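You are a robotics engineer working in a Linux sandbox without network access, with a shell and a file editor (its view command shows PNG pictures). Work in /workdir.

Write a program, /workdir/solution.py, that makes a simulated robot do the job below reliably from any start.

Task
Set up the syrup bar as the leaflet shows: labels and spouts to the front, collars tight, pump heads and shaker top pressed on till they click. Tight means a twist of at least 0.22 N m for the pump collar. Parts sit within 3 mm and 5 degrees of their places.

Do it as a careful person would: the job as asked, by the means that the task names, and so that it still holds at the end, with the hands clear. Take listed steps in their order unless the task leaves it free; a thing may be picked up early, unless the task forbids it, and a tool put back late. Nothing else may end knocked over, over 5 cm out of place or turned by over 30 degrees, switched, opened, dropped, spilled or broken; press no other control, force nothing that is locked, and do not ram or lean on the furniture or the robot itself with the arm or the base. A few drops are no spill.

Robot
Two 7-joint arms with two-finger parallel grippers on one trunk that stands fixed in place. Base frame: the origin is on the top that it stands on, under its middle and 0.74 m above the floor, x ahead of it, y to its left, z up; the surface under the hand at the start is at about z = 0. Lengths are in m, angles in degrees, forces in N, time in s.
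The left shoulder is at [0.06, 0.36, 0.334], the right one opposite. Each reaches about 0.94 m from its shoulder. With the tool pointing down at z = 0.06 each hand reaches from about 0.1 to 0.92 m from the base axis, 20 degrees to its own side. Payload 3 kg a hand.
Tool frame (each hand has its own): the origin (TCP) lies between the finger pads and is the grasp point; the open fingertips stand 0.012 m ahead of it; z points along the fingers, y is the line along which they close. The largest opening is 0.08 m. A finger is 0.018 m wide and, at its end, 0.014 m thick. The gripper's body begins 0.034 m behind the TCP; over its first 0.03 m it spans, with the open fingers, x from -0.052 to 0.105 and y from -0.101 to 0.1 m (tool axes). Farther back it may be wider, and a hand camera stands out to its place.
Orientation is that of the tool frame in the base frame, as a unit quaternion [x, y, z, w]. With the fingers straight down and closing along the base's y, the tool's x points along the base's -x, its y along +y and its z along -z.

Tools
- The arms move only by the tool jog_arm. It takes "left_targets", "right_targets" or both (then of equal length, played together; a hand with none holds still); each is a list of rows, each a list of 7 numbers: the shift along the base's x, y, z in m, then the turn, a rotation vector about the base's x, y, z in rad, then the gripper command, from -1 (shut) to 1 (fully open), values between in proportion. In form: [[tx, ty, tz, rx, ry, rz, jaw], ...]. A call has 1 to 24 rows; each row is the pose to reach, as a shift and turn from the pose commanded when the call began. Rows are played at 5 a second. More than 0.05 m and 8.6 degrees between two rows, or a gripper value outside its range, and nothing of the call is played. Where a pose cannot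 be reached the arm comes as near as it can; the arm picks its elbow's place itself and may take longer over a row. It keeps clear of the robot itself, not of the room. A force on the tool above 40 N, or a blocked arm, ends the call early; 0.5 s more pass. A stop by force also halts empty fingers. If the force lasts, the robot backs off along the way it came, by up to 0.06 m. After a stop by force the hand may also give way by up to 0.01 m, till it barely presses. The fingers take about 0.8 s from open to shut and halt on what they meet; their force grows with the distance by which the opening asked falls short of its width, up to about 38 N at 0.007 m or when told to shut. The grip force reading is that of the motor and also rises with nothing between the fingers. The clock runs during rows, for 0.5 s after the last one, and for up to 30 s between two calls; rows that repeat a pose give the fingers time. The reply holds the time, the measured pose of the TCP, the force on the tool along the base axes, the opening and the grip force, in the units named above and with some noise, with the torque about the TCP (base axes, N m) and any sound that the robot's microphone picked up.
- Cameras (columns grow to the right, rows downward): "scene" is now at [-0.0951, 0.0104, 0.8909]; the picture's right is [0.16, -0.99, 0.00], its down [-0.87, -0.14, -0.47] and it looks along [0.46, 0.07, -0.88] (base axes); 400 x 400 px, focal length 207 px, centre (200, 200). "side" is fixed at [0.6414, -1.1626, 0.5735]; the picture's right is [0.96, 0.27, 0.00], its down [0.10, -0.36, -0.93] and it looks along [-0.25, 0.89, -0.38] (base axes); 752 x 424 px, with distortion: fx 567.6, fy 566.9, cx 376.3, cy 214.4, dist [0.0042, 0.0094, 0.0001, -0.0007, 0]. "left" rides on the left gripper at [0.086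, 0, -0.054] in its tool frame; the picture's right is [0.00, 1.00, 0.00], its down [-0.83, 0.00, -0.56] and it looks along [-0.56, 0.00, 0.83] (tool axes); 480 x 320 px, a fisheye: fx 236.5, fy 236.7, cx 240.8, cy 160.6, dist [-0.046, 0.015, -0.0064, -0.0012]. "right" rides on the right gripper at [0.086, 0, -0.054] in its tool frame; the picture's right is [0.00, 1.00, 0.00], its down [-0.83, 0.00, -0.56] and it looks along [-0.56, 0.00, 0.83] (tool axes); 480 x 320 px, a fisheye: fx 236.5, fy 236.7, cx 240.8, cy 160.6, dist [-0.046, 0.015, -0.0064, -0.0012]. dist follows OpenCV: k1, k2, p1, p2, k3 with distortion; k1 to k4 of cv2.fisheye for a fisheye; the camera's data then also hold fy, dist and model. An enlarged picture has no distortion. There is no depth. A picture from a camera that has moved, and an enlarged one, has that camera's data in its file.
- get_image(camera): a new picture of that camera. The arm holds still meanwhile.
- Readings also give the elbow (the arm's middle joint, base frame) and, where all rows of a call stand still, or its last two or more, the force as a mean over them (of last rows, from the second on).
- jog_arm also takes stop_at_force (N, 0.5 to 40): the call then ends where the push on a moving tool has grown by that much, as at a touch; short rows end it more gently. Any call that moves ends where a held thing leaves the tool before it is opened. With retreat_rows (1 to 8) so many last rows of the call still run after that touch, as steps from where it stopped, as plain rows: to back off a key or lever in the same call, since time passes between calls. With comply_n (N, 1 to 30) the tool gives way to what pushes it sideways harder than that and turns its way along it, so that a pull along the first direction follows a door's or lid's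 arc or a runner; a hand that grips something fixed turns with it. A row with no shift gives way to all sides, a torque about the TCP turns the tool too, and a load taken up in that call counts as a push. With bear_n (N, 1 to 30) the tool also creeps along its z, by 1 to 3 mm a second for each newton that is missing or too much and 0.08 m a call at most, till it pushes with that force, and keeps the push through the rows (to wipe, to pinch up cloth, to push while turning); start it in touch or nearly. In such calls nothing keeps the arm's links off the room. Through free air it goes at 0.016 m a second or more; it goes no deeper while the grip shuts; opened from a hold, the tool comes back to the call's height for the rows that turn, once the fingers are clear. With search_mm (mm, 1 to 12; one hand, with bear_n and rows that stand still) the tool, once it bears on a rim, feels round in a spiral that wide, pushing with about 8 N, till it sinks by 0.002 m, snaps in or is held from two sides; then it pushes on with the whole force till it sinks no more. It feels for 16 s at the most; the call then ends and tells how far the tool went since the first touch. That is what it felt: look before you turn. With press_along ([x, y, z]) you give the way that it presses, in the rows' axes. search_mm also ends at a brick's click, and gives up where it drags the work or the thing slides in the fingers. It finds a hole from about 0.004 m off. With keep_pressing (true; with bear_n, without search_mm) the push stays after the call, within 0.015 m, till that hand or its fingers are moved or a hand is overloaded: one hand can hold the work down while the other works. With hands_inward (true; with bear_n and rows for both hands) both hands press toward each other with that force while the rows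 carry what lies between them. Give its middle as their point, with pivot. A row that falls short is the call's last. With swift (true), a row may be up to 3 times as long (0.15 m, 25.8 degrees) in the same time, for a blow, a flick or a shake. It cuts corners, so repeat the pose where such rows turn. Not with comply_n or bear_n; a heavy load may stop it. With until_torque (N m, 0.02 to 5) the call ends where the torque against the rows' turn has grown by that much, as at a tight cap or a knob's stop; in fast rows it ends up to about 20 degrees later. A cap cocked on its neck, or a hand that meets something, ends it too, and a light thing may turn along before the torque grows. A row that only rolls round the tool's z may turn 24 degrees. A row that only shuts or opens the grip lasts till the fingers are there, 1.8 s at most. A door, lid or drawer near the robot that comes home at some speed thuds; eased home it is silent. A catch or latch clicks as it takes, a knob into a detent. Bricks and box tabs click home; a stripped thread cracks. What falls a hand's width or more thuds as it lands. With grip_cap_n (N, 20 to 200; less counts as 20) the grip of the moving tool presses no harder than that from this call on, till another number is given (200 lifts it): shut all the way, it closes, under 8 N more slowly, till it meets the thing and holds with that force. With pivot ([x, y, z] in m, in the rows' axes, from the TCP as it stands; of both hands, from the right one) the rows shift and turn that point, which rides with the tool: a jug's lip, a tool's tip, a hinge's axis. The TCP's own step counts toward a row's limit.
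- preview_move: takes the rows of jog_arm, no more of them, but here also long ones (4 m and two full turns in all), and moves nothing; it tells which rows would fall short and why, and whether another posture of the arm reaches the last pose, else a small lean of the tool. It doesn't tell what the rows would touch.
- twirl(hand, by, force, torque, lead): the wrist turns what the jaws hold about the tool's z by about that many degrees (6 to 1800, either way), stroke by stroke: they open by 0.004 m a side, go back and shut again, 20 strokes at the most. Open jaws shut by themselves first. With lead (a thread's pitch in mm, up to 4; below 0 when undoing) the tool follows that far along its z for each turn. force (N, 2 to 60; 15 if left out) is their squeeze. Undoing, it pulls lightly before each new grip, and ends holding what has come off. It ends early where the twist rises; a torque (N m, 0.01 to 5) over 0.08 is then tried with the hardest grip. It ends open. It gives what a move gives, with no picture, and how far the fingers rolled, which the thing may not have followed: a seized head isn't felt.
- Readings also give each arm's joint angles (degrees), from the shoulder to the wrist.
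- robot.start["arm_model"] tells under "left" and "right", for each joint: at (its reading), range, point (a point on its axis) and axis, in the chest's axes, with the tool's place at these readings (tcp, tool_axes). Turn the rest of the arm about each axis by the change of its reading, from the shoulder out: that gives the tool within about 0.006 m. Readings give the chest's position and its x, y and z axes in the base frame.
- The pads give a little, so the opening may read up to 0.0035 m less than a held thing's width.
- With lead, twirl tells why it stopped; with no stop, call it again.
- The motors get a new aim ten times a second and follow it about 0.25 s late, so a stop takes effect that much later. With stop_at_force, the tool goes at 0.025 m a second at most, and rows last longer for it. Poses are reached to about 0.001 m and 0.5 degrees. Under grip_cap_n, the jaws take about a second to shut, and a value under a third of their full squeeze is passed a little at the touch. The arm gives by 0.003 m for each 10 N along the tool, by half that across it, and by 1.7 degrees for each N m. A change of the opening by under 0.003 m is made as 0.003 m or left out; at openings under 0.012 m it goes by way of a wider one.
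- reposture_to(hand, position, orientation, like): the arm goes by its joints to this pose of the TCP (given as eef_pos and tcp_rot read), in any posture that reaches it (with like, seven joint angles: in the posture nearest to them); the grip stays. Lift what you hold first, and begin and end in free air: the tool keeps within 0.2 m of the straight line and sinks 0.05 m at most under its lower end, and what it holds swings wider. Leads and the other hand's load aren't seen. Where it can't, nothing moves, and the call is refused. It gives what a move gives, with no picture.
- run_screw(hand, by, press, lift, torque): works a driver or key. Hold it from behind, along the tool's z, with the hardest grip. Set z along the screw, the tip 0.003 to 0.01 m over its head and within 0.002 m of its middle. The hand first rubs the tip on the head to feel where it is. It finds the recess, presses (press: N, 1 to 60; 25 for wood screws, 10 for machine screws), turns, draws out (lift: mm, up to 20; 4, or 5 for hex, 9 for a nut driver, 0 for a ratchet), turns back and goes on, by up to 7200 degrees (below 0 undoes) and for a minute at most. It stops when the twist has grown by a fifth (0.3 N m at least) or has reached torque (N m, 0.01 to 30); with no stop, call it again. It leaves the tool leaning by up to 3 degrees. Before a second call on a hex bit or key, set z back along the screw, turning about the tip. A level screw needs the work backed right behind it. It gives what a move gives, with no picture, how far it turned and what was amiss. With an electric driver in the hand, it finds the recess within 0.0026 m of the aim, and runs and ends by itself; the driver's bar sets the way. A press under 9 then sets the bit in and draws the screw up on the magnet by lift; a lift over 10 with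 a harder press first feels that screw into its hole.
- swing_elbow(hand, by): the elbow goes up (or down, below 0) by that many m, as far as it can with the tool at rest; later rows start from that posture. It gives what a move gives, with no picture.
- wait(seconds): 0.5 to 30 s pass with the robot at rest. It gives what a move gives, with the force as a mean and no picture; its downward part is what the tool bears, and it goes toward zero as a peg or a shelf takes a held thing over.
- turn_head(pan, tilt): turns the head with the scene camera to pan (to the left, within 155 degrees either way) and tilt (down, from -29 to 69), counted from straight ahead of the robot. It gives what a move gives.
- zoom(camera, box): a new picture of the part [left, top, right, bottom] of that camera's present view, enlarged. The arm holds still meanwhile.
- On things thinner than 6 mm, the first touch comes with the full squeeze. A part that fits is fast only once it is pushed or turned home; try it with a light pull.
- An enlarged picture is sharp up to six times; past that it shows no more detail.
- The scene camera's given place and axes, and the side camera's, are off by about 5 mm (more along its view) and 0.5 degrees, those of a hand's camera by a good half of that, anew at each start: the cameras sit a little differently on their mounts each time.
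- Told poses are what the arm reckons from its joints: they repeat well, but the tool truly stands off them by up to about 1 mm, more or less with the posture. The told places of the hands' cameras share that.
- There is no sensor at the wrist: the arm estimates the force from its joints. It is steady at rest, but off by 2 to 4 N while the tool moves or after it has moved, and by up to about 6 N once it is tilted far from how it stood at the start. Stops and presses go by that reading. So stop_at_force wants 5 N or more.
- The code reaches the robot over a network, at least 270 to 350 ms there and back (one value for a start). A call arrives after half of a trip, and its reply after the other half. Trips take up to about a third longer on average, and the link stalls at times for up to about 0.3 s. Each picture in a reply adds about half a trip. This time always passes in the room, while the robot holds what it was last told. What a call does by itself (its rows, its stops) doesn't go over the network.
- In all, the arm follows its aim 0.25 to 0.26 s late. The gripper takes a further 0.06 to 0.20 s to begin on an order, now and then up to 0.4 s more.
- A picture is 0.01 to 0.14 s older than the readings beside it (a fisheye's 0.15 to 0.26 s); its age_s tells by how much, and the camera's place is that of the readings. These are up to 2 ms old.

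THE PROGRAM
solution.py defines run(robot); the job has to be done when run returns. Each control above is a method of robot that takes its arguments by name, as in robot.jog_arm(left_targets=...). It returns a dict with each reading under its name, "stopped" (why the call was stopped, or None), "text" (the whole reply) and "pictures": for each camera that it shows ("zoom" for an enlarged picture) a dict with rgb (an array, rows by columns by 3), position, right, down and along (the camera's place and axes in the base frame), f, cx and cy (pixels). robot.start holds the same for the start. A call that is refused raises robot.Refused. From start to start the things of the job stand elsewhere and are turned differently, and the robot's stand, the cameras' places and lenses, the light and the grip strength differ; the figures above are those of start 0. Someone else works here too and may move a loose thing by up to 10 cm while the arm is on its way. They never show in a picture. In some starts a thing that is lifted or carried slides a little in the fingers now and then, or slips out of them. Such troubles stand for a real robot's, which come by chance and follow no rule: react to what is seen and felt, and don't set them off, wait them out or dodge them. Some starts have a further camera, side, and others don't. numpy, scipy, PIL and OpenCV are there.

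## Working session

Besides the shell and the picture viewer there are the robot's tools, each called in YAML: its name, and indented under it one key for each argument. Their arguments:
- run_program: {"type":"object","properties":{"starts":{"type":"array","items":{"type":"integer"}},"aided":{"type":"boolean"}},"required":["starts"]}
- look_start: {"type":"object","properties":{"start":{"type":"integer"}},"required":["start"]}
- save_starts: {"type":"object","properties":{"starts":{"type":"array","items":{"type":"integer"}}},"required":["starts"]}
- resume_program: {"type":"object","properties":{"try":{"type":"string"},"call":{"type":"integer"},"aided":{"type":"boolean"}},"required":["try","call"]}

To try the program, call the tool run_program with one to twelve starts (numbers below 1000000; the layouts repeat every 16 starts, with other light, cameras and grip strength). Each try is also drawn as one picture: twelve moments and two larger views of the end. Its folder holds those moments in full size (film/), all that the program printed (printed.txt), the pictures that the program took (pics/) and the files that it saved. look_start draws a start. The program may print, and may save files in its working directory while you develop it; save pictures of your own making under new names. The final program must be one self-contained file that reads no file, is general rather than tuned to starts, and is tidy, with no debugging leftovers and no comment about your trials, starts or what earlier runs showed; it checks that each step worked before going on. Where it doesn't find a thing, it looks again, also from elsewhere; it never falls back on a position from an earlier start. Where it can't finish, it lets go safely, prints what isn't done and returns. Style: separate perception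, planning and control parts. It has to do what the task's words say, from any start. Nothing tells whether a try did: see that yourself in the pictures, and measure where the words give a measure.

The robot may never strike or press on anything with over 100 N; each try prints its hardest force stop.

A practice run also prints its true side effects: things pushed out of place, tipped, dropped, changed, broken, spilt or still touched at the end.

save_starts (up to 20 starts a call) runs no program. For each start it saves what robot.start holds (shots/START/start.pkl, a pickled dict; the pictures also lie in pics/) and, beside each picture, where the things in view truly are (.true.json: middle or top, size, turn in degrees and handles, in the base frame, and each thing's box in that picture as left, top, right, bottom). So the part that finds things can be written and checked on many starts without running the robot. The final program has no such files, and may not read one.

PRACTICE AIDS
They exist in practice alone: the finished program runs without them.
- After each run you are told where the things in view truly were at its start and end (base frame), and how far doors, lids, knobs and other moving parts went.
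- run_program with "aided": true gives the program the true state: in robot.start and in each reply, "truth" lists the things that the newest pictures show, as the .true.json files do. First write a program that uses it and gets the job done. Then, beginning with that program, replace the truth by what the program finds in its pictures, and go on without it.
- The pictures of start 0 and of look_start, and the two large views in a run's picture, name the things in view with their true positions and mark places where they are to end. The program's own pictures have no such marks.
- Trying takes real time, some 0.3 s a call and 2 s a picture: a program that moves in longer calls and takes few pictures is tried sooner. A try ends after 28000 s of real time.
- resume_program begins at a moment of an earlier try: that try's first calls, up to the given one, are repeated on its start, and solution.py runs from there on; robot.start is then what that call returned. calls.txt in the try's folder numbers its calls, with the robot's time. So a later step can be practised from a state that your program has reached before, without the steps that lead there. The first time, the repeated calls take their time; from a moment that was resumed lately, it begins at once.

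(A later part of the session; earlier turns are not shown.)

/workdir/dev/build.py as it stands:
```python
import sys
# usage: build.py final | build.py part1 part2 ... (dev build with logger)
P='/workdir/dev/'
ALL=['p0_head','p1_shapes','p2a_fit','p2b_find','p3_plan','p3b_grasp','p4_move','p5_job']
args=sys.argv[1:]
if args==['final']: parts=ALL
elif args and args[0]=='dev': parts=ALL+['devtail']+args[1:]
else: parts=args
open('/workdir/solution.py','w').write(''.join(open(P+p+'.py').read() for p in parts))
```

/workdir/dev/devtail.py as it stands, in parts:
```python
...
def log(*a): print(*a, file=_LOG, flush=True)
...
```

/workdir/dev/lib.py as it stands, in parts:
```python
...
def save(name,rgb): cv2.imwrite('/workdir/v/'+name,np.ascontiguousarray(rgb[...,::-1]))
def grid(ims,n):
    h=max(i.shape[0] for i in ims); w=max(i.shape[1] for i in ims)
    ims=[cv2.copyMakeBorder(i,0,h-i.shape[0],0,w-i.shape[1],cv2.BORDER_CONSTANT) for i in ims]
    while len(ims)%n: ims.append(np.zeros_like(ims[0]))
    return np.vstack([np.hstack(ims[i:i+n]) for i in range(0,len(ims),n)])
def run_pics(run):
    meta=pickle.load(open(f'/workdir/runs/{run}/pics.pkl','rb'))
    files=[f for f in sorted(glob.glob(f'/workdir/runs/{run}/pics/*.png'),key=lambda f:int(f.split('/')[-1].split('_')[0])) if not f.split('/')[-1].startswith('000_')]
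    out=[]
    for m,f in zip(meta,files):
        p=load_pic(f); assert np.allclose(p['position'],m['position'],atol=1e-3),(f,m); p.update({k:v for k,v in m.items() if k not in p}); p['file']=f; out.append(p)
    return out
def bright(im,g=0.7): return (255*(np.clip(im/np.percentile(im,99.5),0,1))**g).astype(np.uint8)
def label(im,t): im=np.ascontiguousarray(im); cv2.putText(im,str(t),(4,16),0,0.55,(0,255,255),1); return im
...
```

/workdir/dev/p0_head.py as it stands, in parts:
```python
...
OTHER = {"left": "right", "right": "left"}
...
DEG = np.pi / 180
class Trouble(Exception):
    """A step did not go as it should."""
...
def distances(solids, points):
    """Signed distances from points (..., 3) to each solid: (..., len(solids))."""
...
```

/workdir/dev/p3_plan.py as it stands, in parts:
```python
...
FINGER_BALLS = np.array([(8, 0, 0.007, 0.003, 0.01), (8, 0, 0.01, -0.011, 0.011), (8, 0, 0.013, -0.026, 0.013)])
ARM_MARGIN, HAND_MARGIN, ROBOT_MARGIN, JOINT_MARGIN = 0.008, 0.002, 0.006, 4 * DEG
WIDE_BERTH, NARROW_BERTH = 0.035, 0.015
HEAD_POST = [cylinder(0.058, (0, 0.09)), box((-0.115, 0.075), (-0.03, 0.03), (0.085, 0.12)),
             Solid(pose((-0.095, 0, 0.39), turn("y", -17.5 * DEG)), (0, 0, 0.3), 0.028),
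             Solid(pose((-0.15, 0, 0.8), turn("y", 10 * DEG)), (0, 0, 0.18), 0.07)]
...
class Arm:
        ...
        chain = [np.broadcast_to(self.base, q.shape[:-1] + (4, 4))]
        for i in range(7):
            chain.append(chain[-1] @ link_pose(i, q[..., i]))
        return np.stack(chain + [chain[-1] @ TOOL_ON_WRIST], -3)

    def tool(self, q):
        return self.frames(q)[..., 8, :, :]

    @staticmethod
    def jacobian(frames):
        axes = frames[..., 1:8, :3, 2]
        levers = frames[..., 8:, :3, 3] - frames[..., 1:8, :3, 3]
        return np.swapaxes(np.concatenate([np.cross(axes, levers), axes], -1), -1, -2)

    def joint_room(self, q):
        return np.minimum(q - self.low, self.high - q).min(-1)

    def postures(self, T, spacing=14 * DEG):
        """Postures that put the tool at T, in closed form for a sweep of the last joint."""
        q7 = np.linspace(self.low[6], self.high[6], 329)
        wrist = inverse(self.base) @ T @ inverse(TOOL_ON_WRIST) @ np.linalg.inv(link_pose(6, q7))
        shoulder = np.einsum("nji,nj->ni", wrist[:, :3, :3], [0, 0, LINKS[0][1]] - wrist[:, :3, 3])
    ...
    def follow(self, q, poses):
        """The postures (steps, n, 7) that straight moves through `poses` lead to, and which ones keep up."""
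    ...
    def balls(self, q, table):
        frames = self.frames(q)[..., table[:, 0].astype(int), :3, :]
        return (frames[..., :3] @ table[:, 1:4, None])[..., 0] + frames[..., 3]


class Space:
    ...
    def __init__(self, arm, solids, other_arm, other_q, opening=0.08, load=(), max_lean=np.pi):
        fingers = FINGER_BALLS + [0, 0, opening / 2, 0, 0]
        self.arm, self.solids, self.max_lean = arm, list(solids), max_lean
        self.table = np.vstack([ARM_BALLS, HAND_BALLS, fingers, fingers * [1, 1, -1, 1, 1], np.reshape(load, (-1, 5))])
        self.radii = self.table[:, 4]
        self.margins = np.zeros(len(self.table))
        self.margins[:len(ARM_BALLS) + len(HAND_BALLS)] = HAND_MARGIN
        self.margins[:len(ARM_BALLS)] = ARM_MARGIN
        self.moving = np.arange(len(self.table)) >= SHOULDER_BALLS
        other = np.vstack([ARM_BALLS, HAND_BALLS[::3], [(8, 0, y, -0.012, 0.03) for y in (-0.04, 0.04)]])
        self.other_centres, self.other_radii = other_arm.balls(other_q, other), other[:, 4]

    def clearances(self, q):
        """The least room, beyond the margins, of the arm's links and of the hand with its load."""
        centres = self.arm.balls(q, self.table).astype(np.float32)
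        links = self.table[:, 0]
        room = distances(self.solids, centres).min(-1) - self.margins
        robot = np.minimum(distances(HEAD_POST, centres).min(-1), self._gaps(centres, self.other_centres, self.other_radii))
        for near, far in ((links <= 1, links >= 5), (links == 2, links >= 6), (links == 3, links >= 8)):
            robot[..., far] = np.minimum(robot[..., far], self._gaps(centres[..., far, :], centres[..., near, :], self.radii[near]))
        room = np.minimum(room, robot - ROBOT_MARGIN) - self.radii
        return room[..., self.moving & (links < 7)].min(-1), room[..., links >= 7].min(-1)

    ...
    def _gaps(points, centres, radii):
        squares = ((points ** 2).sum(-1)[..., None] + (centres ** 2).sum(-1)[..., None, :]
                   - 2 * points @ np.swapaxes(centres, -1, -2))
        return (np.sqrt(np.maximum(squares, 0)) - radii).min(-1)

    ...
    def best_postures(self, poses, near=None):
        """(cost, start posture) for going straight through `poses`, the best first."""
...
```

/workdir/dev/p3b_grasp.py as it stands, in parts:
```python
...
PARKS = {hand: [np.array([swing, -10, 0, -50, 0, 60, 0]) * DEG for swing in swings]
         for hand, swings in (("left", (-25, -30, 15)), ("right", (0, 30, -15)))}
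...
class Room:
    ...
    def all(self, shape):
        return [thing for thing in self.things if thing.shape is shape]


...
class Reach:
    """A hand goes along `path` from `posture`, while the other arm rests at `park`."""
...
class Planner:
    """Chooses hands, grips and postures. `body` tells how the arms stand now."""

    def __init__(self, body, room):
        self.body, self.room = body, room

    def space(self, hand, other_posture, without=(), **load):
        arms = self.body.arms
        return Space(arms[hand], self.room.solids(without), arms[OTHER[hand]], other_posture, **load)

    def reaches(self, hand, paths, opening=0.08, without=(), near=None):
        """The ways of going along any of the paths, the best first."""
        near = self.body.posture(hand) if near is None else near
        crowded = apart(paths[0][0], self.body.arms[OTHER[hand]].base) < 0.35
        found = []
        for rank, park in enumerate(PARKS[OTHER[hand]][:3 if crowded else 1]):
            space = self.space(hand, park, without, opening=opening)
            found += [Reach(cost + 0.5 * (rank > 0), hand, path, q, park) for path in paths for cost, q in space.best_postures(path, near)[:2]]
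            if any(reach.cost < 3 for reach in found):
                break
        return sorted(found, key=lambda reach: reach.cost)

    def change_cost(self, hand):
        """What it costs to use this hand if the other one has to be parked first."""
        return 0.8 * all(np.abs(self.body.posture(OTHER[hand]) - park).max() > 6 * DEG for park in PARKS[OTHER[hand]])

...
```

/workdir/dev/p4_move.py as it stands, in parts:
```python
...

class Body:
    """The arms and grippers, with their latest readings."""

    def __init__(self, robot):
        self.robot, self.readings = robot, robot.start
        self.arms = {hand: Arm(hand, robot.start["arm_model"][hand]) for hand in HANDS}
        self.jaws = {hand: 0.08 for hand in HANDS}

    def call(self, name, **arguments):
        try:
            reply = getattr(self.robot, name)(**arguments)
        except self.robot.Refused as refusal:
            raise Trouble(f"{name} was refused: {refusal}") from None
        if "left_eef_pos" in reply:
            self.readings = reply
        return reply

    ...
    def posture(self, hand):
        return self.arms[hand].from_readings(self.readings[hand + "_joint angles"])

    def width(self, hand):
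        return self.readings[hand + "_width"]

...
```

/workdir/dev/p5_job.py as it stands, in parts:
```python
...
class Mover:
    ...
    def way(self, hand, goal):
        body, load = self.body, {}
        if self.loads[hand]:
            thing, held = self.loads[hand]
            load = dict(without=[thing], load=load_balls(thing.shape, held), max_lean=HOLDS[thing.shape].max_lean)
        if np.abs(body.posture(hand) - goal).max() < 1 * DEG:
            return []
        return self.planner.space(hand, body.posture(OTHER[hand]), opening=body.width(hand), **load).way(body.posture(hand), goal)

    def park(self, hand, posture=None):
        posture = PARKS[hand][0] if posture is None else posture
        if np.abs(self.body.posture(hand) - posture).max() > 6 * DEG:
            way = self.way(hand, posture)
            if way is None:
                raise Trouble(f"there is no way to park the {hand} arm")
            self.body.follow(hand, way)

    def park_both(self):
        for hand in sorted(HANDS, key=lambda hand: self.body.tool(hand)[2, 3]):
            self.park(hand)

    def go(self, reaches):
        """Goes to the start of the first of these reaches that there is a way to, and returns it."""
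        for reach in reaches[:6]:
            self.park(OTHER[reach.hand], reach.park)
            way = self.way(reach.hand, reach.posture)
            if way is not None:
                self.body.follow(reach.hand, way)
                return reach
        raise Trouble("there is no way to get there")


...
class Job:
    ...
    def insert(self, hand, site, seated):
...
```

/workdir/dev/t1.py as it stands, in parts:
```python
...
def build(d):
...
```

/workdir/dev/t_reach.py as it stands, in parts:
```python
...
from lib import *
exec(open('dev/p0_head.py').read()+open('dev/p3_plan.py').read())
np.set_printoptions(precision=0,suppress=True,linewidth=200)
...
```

```bash
cd /workdir
python3 - <<'E'
s=open('dev/p3_plan.py').read()
s=s.replace("ARM_MARGIN, HAND_MARGIN, ROBOT_MARGIN, JOINT_MARGIN = 0.008, 0.002, 0.006, 4 * DEG","ARM_MARGIN, HAND_MARGIN, POST_MARGIN, JOINT_MARGIN = 0.008, 0.002, 0.01, 4 * DEG")
s=s.replace("self.other_centres, self.other_radii = other_arm.balls(other_q, other), other[:, 4]","self.other_centres, self.other_radii = other_arm.balls(other_q, other), self._guarded(other)")
s=s.replace('''    def clearances(self, q):''','''    @staticmethod
    def _guarded(table):
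        """The radii within which the robot does not let its moving parts come near these balls."""
        return table[:, 4] + np.where((table[:, 0] <= 1) & (np.abs(table[:, 2]) < 0.01), 0.026, 0.016)

    def clearances(self, q):''')
s=s.replace("robot = np.minimum(distances(HEAD_POST, centres).min(-1), self._gaps","robot = np.minimum(distances(HEAD_POST, centres).min(-1) - POST_MARGIN, self._gaps")
s=s.replace("robot[..., far] = np.minimum(robot[..., far], self._gaps(centres[..., far, :], centres[..., near, :], self.radii[near]))",
"gaps = self._gaps(centres[..., far, :], centres[..., near, :], self._guarded(self.table[near]))\n            robot[..., far] = np.minimum(robot[..., far], gaps)")
s=s.replace("room = np.minimum(room, robot - ROBOT_MARGIN) - self.radii","room = np.minimum(room, robot) - self.radii")
open('dev/p3_plan.py','w').write(s)

s=open('dev/p3b_grasp.py').read()
s=s.replace('''        return 0.8 * all(np.abs(self.body.posture(OTHER[hand]) - park).max() > 6 * DEG for park in PARKS[OTHER[hand]])''','''        return 0.8 * (not any(self.body.is_at(OTHER[hand], park) for park in PARKS[OTHER[hand]]))''')
s=s.replace('''        self.body, self.room = body, room

    def space''','''        self.body, self.room, self.failed = body, room, []

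    def space''')
s=s.replace('''"""Chooses hands, grips and postures. `body` tells how the arms stand now."""''','''"""Chooses hands, grips and postures. `body` tells how the arms stand now; reaches like the `failed` ones are shunned."""''')
s=s.replace('''            found += [Reach(cost + 0.5 * (rank > 0), hand, path, q, park) for path in paths for cost, q in space.best_postures(path, near)[:2]]
''','''            for path in paths:
                handicap = 0.5 * (rank > 0) + 3 * sum(old.hand == hand and np.abs(old.path[0] - path[0]).max() < 0.1 for old in self.failed)
                found += [Reach(cost + handicap, hand, path, q, park) for cost, q in space.best_postures(path, near)[:2]]
''')
open('dev/p3b_grasp.py','w').write(s)

s=open('dev/p4_move.py').read()
s=s.replace('''    def width(self, hand):''','''    def is_at(self, hand, posture):
        return (np.abs(self.posture(hand) - posture).max() < 15 * DEG
                and np.abs(self.tool(hand) - self.arms[hand].tool(posture)).max() < 0.02)

    def width(self, hand):''')
s=s.replace('''            raise Trouble(f"{name} was refused: {refusal}") from None''','''            raise Refusal(f"{name} was refused: {refusal}") from None''')
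s=s.replace('''class Body:''','''class Refusal(Trouble):
    """The robot would not make a move, and stands as it stood."""


class Body:''')
open('dev/p4_move.py','w').write(s)

s=open('dev/p5_job.py').read()
a=s.index("        if np.abs(body.posture(hand) - goal).max() < 1 * DEG"); b=s.index("    def park_both")
s=s[:a]+'''        return self.planner.space(hand, body.posture(OTHER[hand]), opening=body.width(hand), **load).way(body.posture(hand), goal)

    def travel(self, hand, goal):
        """Returns whether the arm got to the posture."""
        way = [] if self.body.is_at(hand, goal) else self.way(hand, goal)
        try:
            self.body.follow(hand, way or [])
        except Refusal:
            return False
        return way is not None

    def park(self, hand):
        if not any(self.travel(hand, posture) for posture in PARKS[hand]):
            raise Trouble(f"there is no way to park the {hand} arm")

'''+s[b:]
a=s.index("        for reach in reaches[:6]:"); b=s.index('''        raise Trouble("there is no way to get there")''')
s=s[:a]+'''        for reach in reaches[:8]:
            if self.travel(OTHER[reach.hand], reach.park) and self.travel(reach.hand, reach.posture):
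                return reach
            self.planner.failed.append(reach)
'''+s[b:]
open('dev/p5_job.py','w').write(s)
E
python3 dev/build.py dev x1
cat > dev/lg <<'E'
#!/bin/bash
# compact log view: lg RUN [from] [to]
sed -n "${2:-1},${3:-\$}p" /workdir/runs/$1/log.txt | grep -v "zoom {" | sed -E "s/reposture_to  /rep /; s/jog_arm /jog /; s/ q \[[^]]*\]//; s/ T \[[^]]*\]//; s/'//g; s/, / /g; s/\[ +/[/g; s/ +/ /g; s/stop_at_force: /F/" | cut -c1-${W:-230}
E
chmod +x dev/lg
```

```text
(no output)
```

run_program:
  starts: [0]
  aided: true

```text
start 0: the program ran to its end; ended at 433 s after 232 calls; force stops 1, the hardest at 54 N; side effects: sb pump0 is still touched; picture: runs/011_start0/film.png
truly, at the start (base frame, m): syrup stand middle [0.432, 0.036, 0.022], turned -90.0 degrees; drip trough middle [0.323, 0.049, 0.01], turned -90.0 degrees; cake batter syrup flask middle [0.605, 0.294, 0.068], turned 87.0 degrees; pump middle [0.488, -0.254, 0.084], turned -92.0 degrees; chocolate syrup flask middle [0.335, 0.304, 0.068], turned 155.0 degrees; pump middle [0.486, -0.306, 0.084], turned -92.0 degrees; raspberry syrup flask middle [0.313, 0.541, 0.068], turned 54.0 degrees; pump middle [0.485, -0.358, 0.084], turned -92.0 degrees; mint syrup flask middle [0.101, 0.201, 0.068], turned -18.0 degrees; pump middle [0.483, -0.41, 0.084], turned -92.0 degrees; sprinkle shaker middle [0.418, 0.443, 0.034], turned -180.0 degrees; pump collar middle [0.208, -0.178, 0.009], turned -122.0 degrees; pump head middle [0.353, -0.217, 0.011], turned -10.0 degrees; pump collar middle [0.258, -0.303, 0.009], turned -68.0 degrees; pump head middle [0.384, -0.378, 0.011], turned 140.0 degrees; pump collar middle [0.179, -0.299, 0.009], turned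 -75.0 degrees
truly, at the end (base frame, m): syrup stand middle [0.432, 0.036, 0.022], turned -90.0 degrees; drip trough middle [0.399, 0.073, 0.026], turned -90.0 degrees; cake batter syrup flask middle [0.457, 0.187, 0.084], turned -90.0 degrees; pump middle [0.464, 0.201, 0.196], turned -59.0 degrees; chocolate syrup flask middle [0.458, 0.112, 0.084], turned -90.0 degrees; pump middle [0.486, -0.305, 0.084], turned -92.0 degrees; raspberry syrup flask middle [0.458, 0.036, 0.084], turned -90.0 degrees; pump middle [0.485, -0.357, 0.084], turned -92.0 degrees; mint syrup flask middle [0.457, -0.041, 0.084], turned -90.0 degrees; pump middle [0.483, -0.409, 0.084], turned -92.0 degrees; sprinkle shaker middle [0.418, 0.443, 0.034], turned -180.0 degrees; pump collar middle [0.208, -0.178, 0.009], turned -122.0 degrees; pump head middle [0.353, -0.217, 0.011], turned -10.0 degrees; pump collar middle [0.258, -0.303, 0.009], turned -68.0 degrees; pump head middle [0.384, -0.378, 0.011], turned 140.0 degrees; pump collar middle [0.179, -0.299, 0.009], turned -75.0 degrees
), 0.0005)
    ~~~~~~~~~~~~~~~~^^^^^^^^^^^^^^^^^^^^^^^^^^^^^^^^^^^^^^
  File "solution.py", line 1258, in settle
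    raise Trouble("the hand met something")
<run_path>.Trouble: the hand met something
```

```bash
cd /workdir; dev/lg 011_start0 34 150
```

```text
#36 rep l t 84.2 p [0.2691 -0.3397 0.3448] F [-1.4 0.0 -0.7] w 0.08 0.0 dq 1 
#37 rep l t 86.4 p [0.2675 -0.3395 0.2138] F [-0.1 0.0 -0.9] w 0.08 0.1 dq 2 
area [[-0.02 0.7800000000000005] [-0.85 0.6600000000000015]]
 stand [431.5 38.05 0.01] -90 ERR [-0.5 2.05 0.01] yaw -0.2 tilt 0.0/0
 leaflet [563.02 15.85 0.02] -93 
 rack [485.13 -330.2 0.03] 88 
 pump [482.74 -408.17 6.04] 88 ERR [-0.26 1.85 0.04] yaw 0.0 tilt 0.0/0
 pump [484.33 -356.19 6.03] 88 ERR [-0.67 1.82 0.03] yaw 0.0 tilt 0.0/0
 pump [485.92 -304.22 6.02] 88 ERR [-0.08 1.8 0.02] yaw 0.0 tilt 0.0/0
 pump [487.51 -252.24 6.01] 88 ERR [-0.49 1.77 0.01] yaw 0.0 tilt 0.0/0
 cake batter flask [605.18 296.48 -0.02] 88 {2: 0.0} ERR [0.18 2.47 -0.52] yaw 0.9 tilt 0.0/0
 chocolate flask [335.52 306.35 -0.02] 66 {3: 0.01} ERR [0.51 2.35 -0.52] yaw 1.0 tilt 0.0/0
 raspberry flask [313.19 545.33 -0.02] 52 {3: 0.03} ERR [0.2 4.31 -0.52] yaw -1.6 tilt 0.0/0
 mint flask [101.03 204.59 -0.01] 71 ERR [0.04 3.59 -0.51] yaw -1.3 tilt 0.0/0
 sprinkle shaker [417.77 446.08 -0.01] 0 ERR [-0.23 3.08 -0.01] yaw -0.0 tilt 0.0/0
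 drip trough [321.22 52.39 -0.02] 90 ERR [-1.77 3.39 -0.02] yaw -0.1 tilt 0.0/0
 pump collar [207.53 -175.81 0.01] 0 ERR [-0.47 2.19 -0.49] yaw -0.0 tilt 0.0/0
 pump collar [257.72 -301.86 0. ] 0 ERR [-0.28 1.14 -0.5 ] yaw 0.0 tilt 0.0/0
 pump collar [177.82 -297.3 0.01] 0 ERR [-1.18 1.7 -0.49] yaw 0.0 tilt 0.0/0
 pump head [370.74 -392.61 -0.01] 142 ERR [-0.76 1.64 -0.51] yaw 2.4 tilt 0.0/0
 pump head [355.95 -195.47 -0.01] -12 ERR [-1.43 1.5 -0.51] yaw -2.3 tilt 0.0/0
 pump head [169.51 244.3 -0.01] -4 
 pump head [241.42 227.27 -0.01] -22 
 shaker top [119.68 -38.66 -0.01] -1 
 pump collar [197.37 -382.9 -0.02] 0 
cpu 32.542627522
left [0.33 1.19 -3.97] [-0.18 0.02 -0.01]
right [2. 2.58 2.96] [0.09 0.12 -0.07]
scene [-2.91 -1.01 0.7 ] [0.24 -0.71 0.04]
== drip trough
#39 rep l t 93.7 p [0.3019 0.053 0.0904] F [0.2 -0.4 -0.2] w 0.08 0.0 dq 4 
#40 jog l d=[0. 0. 0.] j=-0.55 n=1 t 95.3 p [0.3019 0.0526 0.0904] F [0.3 -0.4 -0.3] w 0.0176 0.0 
 measure drip trough 0.71 164 moved [2.57 -0.89 -0.15] 0.21 ERR [0.79 2.51 -0.17] yaw 0.1 tilt 0.0/0
#42 jog l d=[2.7 -1.1 -15.4] j=-0.55 n=1 t 97.1 p [0.3047 0.0511 0.0749] F [0.1 0.9 -0.3] w 0.0176 0.1 
#43 jog {F10} l d=[-0.1 0.4 -54.9] j=-0.55 n=3 t 100.1 p [0.3044 0.052 0.0199] F [0.6 1.6 -0.3] w 0.0176 0.1 
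 measure drip trough 0.57 148 moved [0.4 -6.26 0.04] -0.28 ERR [1.2 -3.76 0.03] yaw -0.2 tilt 0.0/0
#45 jog l d=[0.6 -6.7 0.1] j=-0.55 n=1 t 101.8 p [0.3057 0.0453 0.0198] F [-0.3 -0.7 0.2] w 0.0176 0.1 
#46 jog l d=[-0.7 0. 0.2] j=-0.55 n=1 t 102.8 p [0.3045 0.0454 0.0199] F [0.2 0.0 0.5] w 0.0176 0.0 
#47 jog l d=[0.5 -0.1 0.1] j=-0.55 n=1 t 103.8 p [0.3045 0.0453 0.0199] F [0.1 -0.1 0.5] w 0.0176 0.1 
#48 jog l d=[0.5 0. 0.1] j=-0.55 n=1 t 104.8 p [0.3056 0.0451 0.0198] F [0.1 0.2 -0.5] w 0.0176 0.0 
#49 jog l d=[-0.6 0.2 0.2] j=-0.55 n=1 t 105.8 p [0.3046 0.0448 0.0211] F [0.2 0.2 -0.5] w 0.0176 0.0 
#50 jog l d=[0. 0. 0.] j=-1.00 n=1 t 107.0 p [0.305 0.045 0.0206] F [0.2 -0.5 0.0] w 0.0024 37.4 
#51 jog l d=[0. 0. 60.] j=-1.00 n=5 t 108.8 p [0.3043 0.0458 0.0806] F [-1.2 -0.1 -1.8] w 0.0024 37.9 
#52 rep l t 110.3 p [0.3787 0.0761 0.1321] F [-1.2 -0.1 -2.4] w 0.0024 37.4 dq 1 
#53 rep l t 111.7 p [0.3785 0.0763 0.0719] F [-1.0 -0.9 -1.4] w 0.0024 37.5 dq 0 
 in hand 0.72 109 [-0.01 -0.12 -0.39] [0.09 0.25 -0.31] ERR [0.96 -4.11 -0.85] yaw 0.1 tilt 0.3/0
 measure stand 0.72 321 moved [0.88 -2.74 -0.01] 0.0 ERR [0.39 -0.7 0. ] yaw -0.2 tilt 0.0/0
#55 jog l d=[1.1 -3.3 -0.2] j=-1.00 n=1 t 113.8 p [0.3798 0.0725 0.0718] F [-0.9 0.1 -1.5] w 0.0024 37.8 
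#56 jog {F8} l d=[-0.2 0.5 -25.1] j=-1.00 n=2 t 115.6 p [0.3794 0.0732 0.0467] F [-1.1 -0.1 -0.8] w 0.0024 37.9 
#57 jog l d=[0.2 -0.2 0. ] j=-1.00 n=1 t 116.6 p [0.3792 0.0729 0.0473] F [-1.1 0.1 -2.3] w 0.0024 38.1 
#58 jog l d=[0.4 0.1 -0.6] j=-1.00 n=1 t 117.6 p [0.38 0.0727 0.0464] F [-1.1 -0.4 -1.1] w 0.0024 38.0 
#59 jog l d=[-0.4 0.3 0.3] j=-1.00 n=1 t 118.6 p [0.38 0.0729 0.0461] F [0.7 -0.4 -1.1] w 0.0024 38.0 
#60 jog l d=[-0.4 0.1 0.6] j=-1.00 n=1 t 119.7 p [0.3789 0.0728 0.0473] F [1.2 0.0 -1.0] w 0.0024 38.0 
#61 jog l d=[0.7 0.2 -0.6] j=-1.00 n=1 t 120.7 p [0.38 0.0728 0.0464] F [0.4 0.7 -1.6] w 0.0024 37.9 
 in hand 0.68 109 [-0.01 -0.14 -0.16] [0.14 -0.02 -0.1 ] ERR [0.33 -3.87 -0.19] yaw 0.7 tilt 0.3/1
 measure stand 0.71 392 moved [0.12 0.1 0.08] -0.08 ERR [0.5 -0.59 0.09] yaw -0.3 tilt 0.0/0
#63 jog {F8} l d=[-0.1 0.4 -0.8] j=-1.00 n=1 t 122.9 p [0.38 0.0743 0.046] F [-0.7 -0.6 -1.1] w 0.0024 37.9 
#64 jog l d=[-0.1 -1.1 -0.4] j=-1.00 n=1 t 123.9 p [0.3793 0.0729 0.0451] F [0.5 -0.7 -0.8] w 0.0024 38.1 
#65 jog l d=[0.6 0.3 0.5] j=-1.00 n=1 t 124.9 p [0.3805 0.0731 0.0458] F [-0.4 0.2 -0.8] w 0.0024 38.2 
#66 jog l d=[-0.6 0.1 -0.2] j=-1.00 n=1 t 125.9 p [0.3788 0.0727 0.0452] F [0.4 -0.8 -0.2] w 0.0024 38.8 
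#67 jog l d=[1.1 0.5 0.4] j=-1.00 n=1 t 126.9 p [0.3811 0.0743 0.0462] F [-0.8 -0.8 -1.3] w 0.0024 38.2 
#68 jog l d=[-1.2 -1.1 -0.6] j=-1.00 n=1 t 128.0 p [0.3795 0.0726 0.0455] F [-0.3 -0.3 -1.5] w 0.0024 38.4 
#69 jog {F7} l d=[0.4 0.6 -12.9] j=-1.00 n=7 t 129.9 p [0.3798 0.0726 0.0398] F [-0.5 0.2 0.9] w 0.0024 38.0 stopped in row 6 (left hand): the force on the tool changed by as much as was asked; the commanded pose now lies on the r
 left 3.2 [-0.06 -0.59]
#70 jog {bear_n: 12 search_mm: 4 press_along: [0 0 -1]} l d=[0. 0. 0.] j=-1.00 n=4 t 138.1 p [0.3809 0.0689 0.0366] F [-1.0 1.6 -0.3] w 0.0024 37.9 the left tool went since the first touch: [0.001 -0.0038 -0.0029] | stopped in row
 left 0.0 [1.04 -4.29]
#71 jog l d=[0. 0. 0.] j=-0.55 n=1 t 139.3 p [0.3809 0.0689 0.0365] F [-1.1 1.0 -1.0] w 0.0176 0.1 
#72 jog l d=[-0.3 1.7 70. ] j=-0.55 n=4 t 140.9 p [0.3805 0.0711 0.1064] F [0.2 -0.7 -1.5] w 0.0176 0.0 
 measure drip trough 0.69 163 moved [1.48 -1.85 0.04] -0.06 ERR [1.67 -1.27 0.05] yaw -0.3 tilt 0.0/0
cpu 38.276418577
== cake batter flask
#74 rep l t 144.9 p [0.6448 0.3343 0.3426] F [-1.1 -0.5 -1.6] w 0.0176 0.0 dq 4 
#75 rep l t 146.3 p [0.6451 0.3331 0.2128] F [-1.2 -0.9 -0.9] w 0.0176 0.0 dq 0 
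 measure cake batter flask 0.61 247 moved [-0.34 -4.08 0.02] -1.14 ERR [-0.16 -1.64 -0.5 ] yaw -0.2 tilt 0.0/0
#77 rep l t 151.2 p [0.6449 0.3335 0.2721] F [-0.1 -0.1 0.3] w 0.0176 0.0 dq 0 
#78 rep l t 152.5 p [0.6051 0.2922 0.1984] F [0.4 -0.4 -0.3] w 0.0176 0.1 dq 4 
#79 jog l d=[0. 0. 0.] j=0.25 n=1 t 153.9 p [0.6051 0.2923 0.1979] F [0.8 -0.7 -0.3] w 0.0496 0.1 
 measure cake batter flask 0.64 234 moved [-0.11 0.6 -0.05] -0.02 ERR [-0.31 -1. -0.57] yaw -0.2 tilt 0.0/0
#81 jog l d=[-0.4 0.7 -14.9] j=0.25 n=1 t 155.7 p [0.6039 0.2931 0.1826] F [-0.4 -0.6 0.2] w 0.0496 0.0 
#82 jog {F10} l d=[0.8 -0.1 -54.6] j=0.25 n=3 t 158.7 p [0.6047 0.293 0.1288] F [0.6 -0.4 0.0] w 0.0496 0.1 
 measure cake batter flask 0.56 243 moved [-0.03 0.04 0.31] 0.3 ERR [-0.32 -0.98 -0.2 ] yaw 0.1 tilt 0.0/0
#84 jog l d=[0. 0. -0.8] j=0.25 n=1 t 160.4 p [0.605 0.2929 0.1272] F [-0.4 -0.4 0.0] w 0.0496 0.1 
#85 jog l d=[-0.3 0.1 0.8] j=0.25 n=1 t 161.4 p [0.6051 0.2933 0.1285] F [0.3 0.2 -0.2] w 0.0496 0.0 
#86 jog l d=[-0.4 -0.3 -0.5] j=0.25 n=1 t 162.5 p [0.6044 0.293 0.1285] F [-0.5 -0.1 -0.1] w 0.0496 0.0 
#87 jog l d=[0.3 0. -0.5] j=0.25 n=1 t 163.5 p [0.6044 0.2931 0.1272] F [-0.8 -0.4 -0.1] w 0.0496 0.1 
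#88 jog l d=[0.3 -0.1 0.8] j=0.25 n=1 t 164.5 p [0.6051 0.2934 0.1284] F [-1.5 0.3 -0.4] w 0.0496 0.1 
#89 jog l d=[0. 0. 0.] j=-1.00 n=1 t 166.4 p [0.605 0.293 0.1286] F [-0.6 0.8 -0.2] w 0.028 38.2 
#90 jog l d=[0. 0. 60.] j=-1.00 n=5 t 168.2 p [0.6046 0.2928 0.1885] F [-0.5 -0.3 -4.4] w 0.028 37.8 
#91 rep l t 169.5 p [0.6046 0.2936 0.2492] F [-0.1 -0.6 -4.3] w 0.028 38.3 dq 0 
#92 rep l t 175.1 p [0.4583 0.1871 0.2626] F [-0.2 0.0 -4.4] w 0.028 37.5 dq 3 
#93 rep l t 176.4 p [0.4586 0.1872 0.202] F [-1.6 0.5 -3.7] w 0.028 38.0 dq 3 
 in hand 0.6 222 [-0.66 -0.04 -0.14] [0.26 0.12 -0.06] ERR [1.6 -0.43 0.22] yaw 1.0 tilt 0.3/0
 measure stand 0.87 495 moved [-0.25 -0.4 0. ] 0.16 ERR [0.25 -0.99 0.01] yaw -0.1 tilt 0.0/0
#95 jog l d=[-1.5 -0.9 0.3] j=-1.00 n=1 t 179.0 p [0.4567 0.1857 0.203] F [-1.3 0.7 -4.5] w 0.028 38.2 
#96 jog {F8} l d=[0.4 0.6 -25.7] j=-1.00 n=2 t 180.8 p [0.4572 0.1866 0.1766] F [0.4 -0.8 -3.4] w 0.028 37.7 
#97 jog l d=[-0.1 -0.3 0.7] j=-1.00 n=1 t 181.9 p [0.4572 0.1865 0.1779] F [0.0 -0.2 -3.9] w 0.028 37.9 
#98 jog l d=[-0.1 -0.2 -0.6] j=-1.00 n=1 t 182.9 p [0.4569 0.1856 0.1773] F [-0.6 0.0 -5.0] w 0.028 38.3 
#99 jog l d=[0.2 0.7 -0. ] j=-1.00 n=1 t 183.9 p [0.4569 0.1869 0.1771] F [0.4 -0.3 -4.8] w 0.028 37.9 
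#100 jog l d=[0.2 -0.6 0.2] j=-1.00 n=1 t 184.9 p [0.4568 0.1867 0.1768] F [0.5 -0.5 -5.0] w 0.028 37.9 
#101 jog l d=[0.3 -0.4 0.5] j=-1.00 n=1 t 186.0 p [0.4579 0.1856 0.1779] F [-0.7 -0.7 -4.8] w 0.028 37.8 
 in hand 0.61 223 [-0.01 -0.02 0.92] [0.1 -0.06 -0.03] ERR [1.39 -0.62 -0.78] yaw 0.9 tilt 0.5/1
 measure stand 0.87 483 moved [0.05 -0.16 -0.02] -0.0 ERR [0.31 -1.15 -0.02] yaw -0.1 tilt 0.0/0
#103 jog l d=[-0.7 0.5 0.3] j=-1.00 n=1 t 188.7 p [0.4569 0.1858 0.1785] F [-0.5 -0.9 -4.8] w 0.028 38.3 
#104 jog {F8} l d=[0.3 0.3 -2.3] j=-1.00 n=1 t 189.7 p [0.4568 0.1866 0.176] F [-0.6 -1.0 -3.8] w 0.028 38.2 
```

```bash
cd /workdir; dev/lg 011_start0 151 | grep -vE "jog l d=\[[-0-9. ]*\] j=[-0-9.]* n=1 " | grep -v " rep " | head -42 | cut -c1-200; echo ...; dev/lg 011_start0 | tail -42 | head -30; grep -m2 "stopped in row" runs/011_start0/log.txt | sed 's/.*stopped/stopped/'; ls runs/011_start0/pics | tail -4
```

```text
#110 jog {F7} l d=[-0.3 0. -34.8] j=-1.00 n=18 t 199.2 p [0.4575 0.1859 0.1451] F [-1.5 0.5 -2.1] w 0.028 38.2 stopped in row 18 (left hand): the force on the tool changed by as much as was asked; the
 left -0.1 [0.32 -0.23]
#112 jog l d=[0.5 -0.2 70. ] j=0.25 n=4 t 202.1 p [0.458 0.1864 0.215] F [0.2 -0.9 -1.0] w 0.05 0.2 
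 measure cake batter flask 0.57 221 moved [-0.34 0.25 0.13] -0.08 ERR [0.81 0.04 -0.36] yaw -0.2 tilt 0.0/0
cpu 45.148509751
== chocolate flask
 measure chocolate flask 0.62 247 moved [-3.23 -3.09 -0.06] -1.31 ERR [-2.71 -0.7 -0.57] yaw -0.3 tilt 0.0/0
#119 jog r d=[0. 0. 0.] j=0.25 n=1 t 221.7 p [0.333 0.3031 0.1984] F [-1.0 1.4 -1.3] w 0.05 0.1 
 measure chocolate flask 0.7 234 moved [3.47 2.2 0.1 ] -0.09 ERR [0.8 1.47 -0.41] yaw -0.4 tilt 0.0/0
#121 jog r d=[2.8 2.4 -15.4] j=0.25 n=1 t 223.4 p [0.3357 0.306 0.1828] F [-1.3 0.6 -1.4] w 0.05 0.0 
#122 jog {F10} r d=[0.1 -0.5 -54.8] j=0.25 n=3 t 226.4 p [0.3349 0.3055 0.1279] F [-0.8 0.5 -1.0] w 0.05 0.1 
 measure chocolate flask 0.57 241 moved [0.51 0.32 0.25] -0.09 ERR [1.31 1.82 -0.26] yaw -0.5 tilt 0.0/0
#124 jog r d=[1.4 0.3 0.1] j=0.25 n=1 t 228.1 p [0.337 0.3053 0.1281] F [-1.7 0.1 -1.1] w 0.05 0.1 
#125 jog r d=[-0.7 0.5 -0.1] j=0.25 n=1 t 229.1 p [0.3363 0.3054 0.1281] F [-1.9 0.2 -0.8] w 0.05 0.0 
#126 jog r d=[0. 0. 0.] j=-1.00 n=1 t 230.6 p [0.3361 0.3058 0.1285] F [-2.4 1.4 -0.4] w 0.028 38.1 
#127 jog r d=[0. 0. 60.] j=-1.00 n=5 t 232.4 p [0.3362 0.3059 0.1878] F [-1.2 2.0 -5.7] w 0.028 38.2 
 in hand 0.66 219 [-0.56 -0.26 -0.18] [-0.6 -0.91 -0.23] ERR [-3.63 2.02 0.59] yaw 0.3 tilt 1.2/0
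 measure stand 0.72 578 moved [-2.73 1.8 0.14] -0.13 ERR [-2.41 0.65 0.15] yaw -0.3 tilt 0.0/0
#132 jog r d=[-2.2 1.3 -0.1] j=-1.00 n=1 t 242.4 p [0.456 0.1119 0.2022] F [-1.9 0.0 -4.2] w 0.028 38.1 
#133 jog {F8} r d=[0.1 0.3 -25.3] j=-1.00 n=2 t 244.3 p [0.4562 0.1122 0.1766] F [-1.4 2.1 -4.2] w 0.028 38.8 
 in hand 0.68 221 [-0.3 -0.29 0.12] [0.16 0.59 -0.37] ERR [-3.06 1.62 0.03] yaw 0.0 tilt 0.6/1
 measure stand 0.75 511 moved [0.26 0.21 0.07] 0.03 ERR [-2.16 0.86 0.08] yaw -0.2 tilt 0.0/0
#135 jog r d=[0.2 -0.2 0.5] j=-1.00 n=1 t 246.8 p [0.4563 0.1123 0.1777] F [-0.7 1.6 -5.1] w 0.028 37.6 
#136 jog r d=[0.1 -0.3 -0.6] j=-1.00 n=1 t 247.8 p [0.4565 0.112 0.1763] F [0.1 1.0 -5.2] w 0.028 37.8 
#137 jog {F8} r d=[-0.1 0. -1.2] j=-1.00 n=1 t 248.9 p [0.4569 0.1119 0.1754] F [-0.2 1.2 -4.5] w 0.028 37.7 
#138 jog r d=[-0.5 0.1 -0.3] j=-1.00 n=1 t 249.9 p [0.4557 0.1121 0.1752] F [-0.1 0.4 -5.2] w 0.028 37.7 
#139 jog r d=[0.7 -0.1 -0.1] j=-1.00 n=1 t 250.9 p [0.4565 0.1119 0.175] F [0.0 0.2 -5.7] w 0.028 37.7 
#140 jog {F7} r d=[-0.1 0.1 -34.9] j=-1.00 n=18 t 252.7 p [0.4564 0.1119 0.1699] F [0.4 0.4 -6.0] w 0.028 37.9 stopped in row 5 (right hand): the force on the tool changed by as much as was asked; the
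 left 25.8 [-0.05 -0.13]
#141 jog {bear_n: 12 search_mm: 4 press_along: [0 0 -1]} r d=[0. 0. 0.] j=-1.00 n=4 t 271.7 p [0.4554 0.106 0.1459] F [5.7 9.7 2.6] w 0.028 37.8 the right tool went since the first touch: [-0.0011 -0.
 left 1.8 [-1.05 -6.03]
#142 jog r d=[0. 0. 0.] j=0.25 n=1 t 273.4 p [0.4552 0.1062 0.1459] F [-1.4 -1.1 -1.0] w 0.05 0.0 
#143 jog r d=[-2.2 -2.6 69.9] j=0.25 n=4 t 275.1 p [0.4507 0.0989 0.2101] F [0.3 1.0 -2.2] w 0.05 0.1 
 measure chocolate flask 0.55 222 moved [0.12 1.03 -0.05] 0.11 ERR [-2.22 1.82 -0.54] yaw -0.1 tilt 0.0/0
cpu 51.423297151
== raspberry flask
 measure raspberry flask 0.72 217 moved [-0.77 -4.09 -0.1 ] 1.31 ERR [-0.58 0.21 -0.62] yaw -0.3 tilt 0.0/0
 measure raspberry flask 0.74 203 moved [0.92 -0.42 0.04] -0.06 ERR [0.35 -0.2 -0.47] yaw -0.4 tilt 0.0/0
#154 jog {F10} l d=[-13.9 2.3 -53.2] j=0.25 n=3 t 299.9 p [0.3138 0.5414 0.1296] F [-0.8 0.4 0.1] w 0.05 0.2 
 measure raspberry flask 0.68 223 moved [0.25 -0.1 0.33] -0.02 ERR [0.62 -0.23 -0.19] yaw -0.4 tilt 0.1/0
#162 jog l d=[0. 0. 60.] j=-1.00 n=5 t 309.1 p [0.3139 0.54 0.1894] F [0.1 1.4 -5.2] w 0.028 38.2 
 in hand 0.71 194 [0.54 0.38 -0.46] [0.34 -0.57 -0.28] ERR [0.33 -1.2 -0.02] yaw -0.0 tilt 0.5/0
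...
 measure stand 0.66 405 moved [0.32 0.51 0.05] 0.05 ERR [-0.44 1.52 0.06] yaw -0.2 tilt 0.0/0
#213 jog {F8} r d=[0.5 -0.5 -2.4] j=-1.00 n=1 t 387.9 p [0.4593 -0.037 0.1772] F [-0.1 -2.1 -4.5] w 0.028 37.7 
#214 jog r d=[-0.1 0.1 -0.4] j=-1.00 n=1 t 388.9 p [0.4594 -0.037 0.1768] F [-0.4 -2.0 -4.7] w 0.028 37.7 
#215 jog {F7} r d=[-0.2 0.1 -35. ] j=-1.00 n=18 t 393.5 p [0.4593 -0.0365 0.1465] F [-1.9 -0.4 -4.4] w 0.028 37.6 stopped in row 18 (right hand): the force on the tool changed by as much as was asked; the commanded pose now lies o
 left 0.7 [0.12 0.42]
#216 jog r d=[0. 0. 0.] j=0.25 n=1 t 394.9 p [0.4593 -0.0365 0.1465] F [-1.7 -0.4 -1.7] w 0.0496 0.0 
#217 jog r d=[-9.2 -15.3 67.7] j=0.25 n=4 t 396.5 p [0.4492 -0.0522 0.2142] F [-0.1 -1.6 -1.1] w 0.0496 0.0 
 measure mint flask 0.51 221 moved [0.18 0.39 0.02] -0.03 ERR [-0.03 2.84 -0.48] yaw -0.2 tilt 0.0/0
cpu 65.704676362
== pump of the cake batter flask
#219 rep r t 409.4 p [0.4872 -0.2525 0.2076] F [0.3 0.4 -1.3] w 0.0496 0.0 dq 1 
#220 jog r d=[0. 0. 0.] j=-0.25 n=1 t 410.6 p [0.4873 -0.2527 0.2075] F [0.4 0.3 -1.1] w 0.0296 0.0 
 measure pump 0.71 194 moved [0.77 -0.35 0.15] -0.13 ERR [0.27 1.45 0.16] yaw 0.0 tilt 0.0/0
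#222 jog r d=[1. 0.1 -15. ] j=-0.25 n=1 t 412.3 p [0.4885 -0.2526 0.1922] F [-1.1 -0.9 0.1] w 0.0296 0.1 
#223 jog {F10} r d=[-0.2 0. -54.7] j=-0.25 n=3 t 415.3 p [0.4884 -0.2528 0.1377] F [-0.5 0.4 -0.1] w 0.0296 0.0 
 measure pump 0.8 173 moved [0.32 0.13 0.09] -0.01 ERR [0.61 1.53 0.1 ] yaw 0.0 tilt 0.0/0
#225 jog r d=[0. 0. 0.] j=-1.00 n=1 t 417.4 p [0.4884 -0.2528 0.1378] F [-0.4 0.4 0.0] w 0.0112 38.1 
#226 jog r d=[0. 0. 140.] j=-1.00 n=10 t 420.2 p [0.4883 -0.2519 0.278] F [-1.6 0.0 -1.0] w 0.0112 37.8 
#227 rep r t 423.9 p [0.457 0.1892 0.3711] F [-1.0 1.6 -1.9] w 0.0112 37.4 dq 3 
#228 rep r t 425.0 p [0.4573 0.1894 0.3125] F [-1.4 0.9 -2.0] w 0.0112 38.4 dq 1 
 in hand 0.57 306 [2.06 0.67 0.35] [-0.22 6.07 2.21] ERR [-4.18 -4.49 -0.28] yaw 0.0 tilt 6.0/0
 measure cake batter flask 0.56 192 moved [-0.3 -0.77 -0.03] -0.0 ERR [-0.11 1.92 -0.52] yaw -0.3 tilt 0.0/0
#230 jog r d=[1.2 0.5 -0.2] j=-1.00 n=2 t 427.4 p [0.4587 0.1889 0.3115] F [-1.7 -1.1 -0.9] w 0.0112 38.2 
#231 jog {F8} r d=[-0.2 1. -96.2] j=-1.00 n=5 t 431.1 p [0.4584 0.1913 0.2505] F [-2.9 1.3 1.2] w 0.0112 37.7 stopped in row 4 (right hand): the force on the tool changed by as much as was asked; the commanded pose now lies on the
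#232 jog r d=[0.1 -1.4 -35.2] j=-1.00 n=2 t 432.4 p [0.4601 0.192 0.2458] F [-1.7 0.9 -0.5] w 0.0112 37.9 stopped in row 2 (right hand): the force on the tool passed its limit at 54 N (the readings are from after the stop); the co
Traceback (most recent call last):
 File "solution.py" line 1693 in run
 try: (globals().get(experiment) or _run)(SPY)
 ~~~~~~~~~~~~~~~~~~~~~~~~~~~~~~~~~~~~~^^^^^
 File "solution.py" line 1705 in experiment
stopped in row 6 (left hand): the force on the tool changed by as much as was asked; the commanded pose now lies on the row's line, as far along as the tool got
stopped in row 4 (left hand): it sank and bears again, or is held from two sides; the commanded pose is now the measured one
257_zoom.json
257_zoom.png
263_zoom.json
263_zoom.png
```

```bash
cd /workdir; export OMP_NUM_THREADS=1 OPENBLAS_NUM_THREADS=1; cat > dev/show.py <<'E'
import sys; sys.path.insert(0,'/workdir/dev')
from lib import *
# show.py RUN n n n ... : pictures taken at these call numbers
P={p['n']:p for p in run_pics(sys.argv[1])}
save('a.png',grid([label(bright(P[int(n)]['rgb']),n) for n in sys.argv[2:]],3 if len(sys.argv)!=6 else 2))
E
python3 dev/show.py 011_start0 41 44 54 131 224 229; grep "^#141" runs/011_start0/log.txt | sed 's/.*the right tool/the right tool/'; grep -E "^#(129|130|132|133|137|14[013]) " runs/011_start0/log.txt | cut -c1-260
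```

```text
the right tool went since the first touch: [-0.0011, -0.0063, 0.0015]
#129 reposture_to  r  t 237.8 p [0.4584, 0.1101, 0.4019] F [-3.0, 1.6, -6.3] T [0.04, -0.04, -0.01] w 0.028 37.4 q [33.7, 10.7, 17.6, 95.0, -3.3, 75.2, -97.4] dq 3 
#130 reposture_to  r  t 239.6 p [0.4583, 0.1109, 0.202] F [-1.2, 0.9, -6.1] T [0.01, -0.23, -0.25] w 0.028 37.9 q [31.1, 21.5, 19.9, 110.9, -9.4, 49.4, -93.8] dq 1 
#132 jog_arm  r d=[-2.2  1.3 -0.1] j=-1.00 n=1 t 242.4 p [0.456, 0.1119, 0.2022] F [-1.9, 0.0, -4.2] T [0.21, -0.24, -0.16] w 0.028 38.1  
#133 jog_arm {'stop_at_force': 8} r d=[  0.1   0.3 -25.3] j=-1.00 n=2 t 244.3 p [0.4562, 0.1122, 0.1766] F [-1.4, 2.1, -4.2] T [-0.14, -0.28, -0.02] w 0.028 38.8  
#137 jog_arm {'stop_at_force': 8} r d=[-0.1  0.  -1.2] j=-1.00 n=1 t 248.9 p [0.4569, 0.1119, 0.1754] F [-0.2, 1.2, -4.5] T [0.07, 0.0, -0.11] w 0.028 37.7  
#140 jog_arm {'stop_at_force': 7} r d=[ -0.1   0.1 -34.9] j=-1.00 n=18 t 252.7 p [0.4564, 0.1119, 0.1699] F [0.4, 0.4, -6.0] T [0.23, 0.24, -0.16] w 0.028 37.9  stopped in row 5 (right hand): the force on the tool changed by as much as was asked; the commanded
#141 jog_arm {'bear_n': 12, 'search_mm': 4, 'press_along': [0, 0, -1]} r d=[0. 0. 0.] j=-1.00 n=4 t 271.7 p [0.4554, 0.106, 0.1459] F [5.7, 9.7, 2.6] T [0.78, -0.59, 0.16] w 0.028 37.8  the right tool went since the first touch: [-0.0011, -0.0063, 0.0015]
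#143 jog_arm  r d=[-2.2 -2.6 69.9] j=0.25 n=4 t 275.1 p [0.4507, 0.0989, 0.2101] F [0.3, 1.0, -2.2] T [0.12, 0.04, -0.11] w 0.05 0.1  
```

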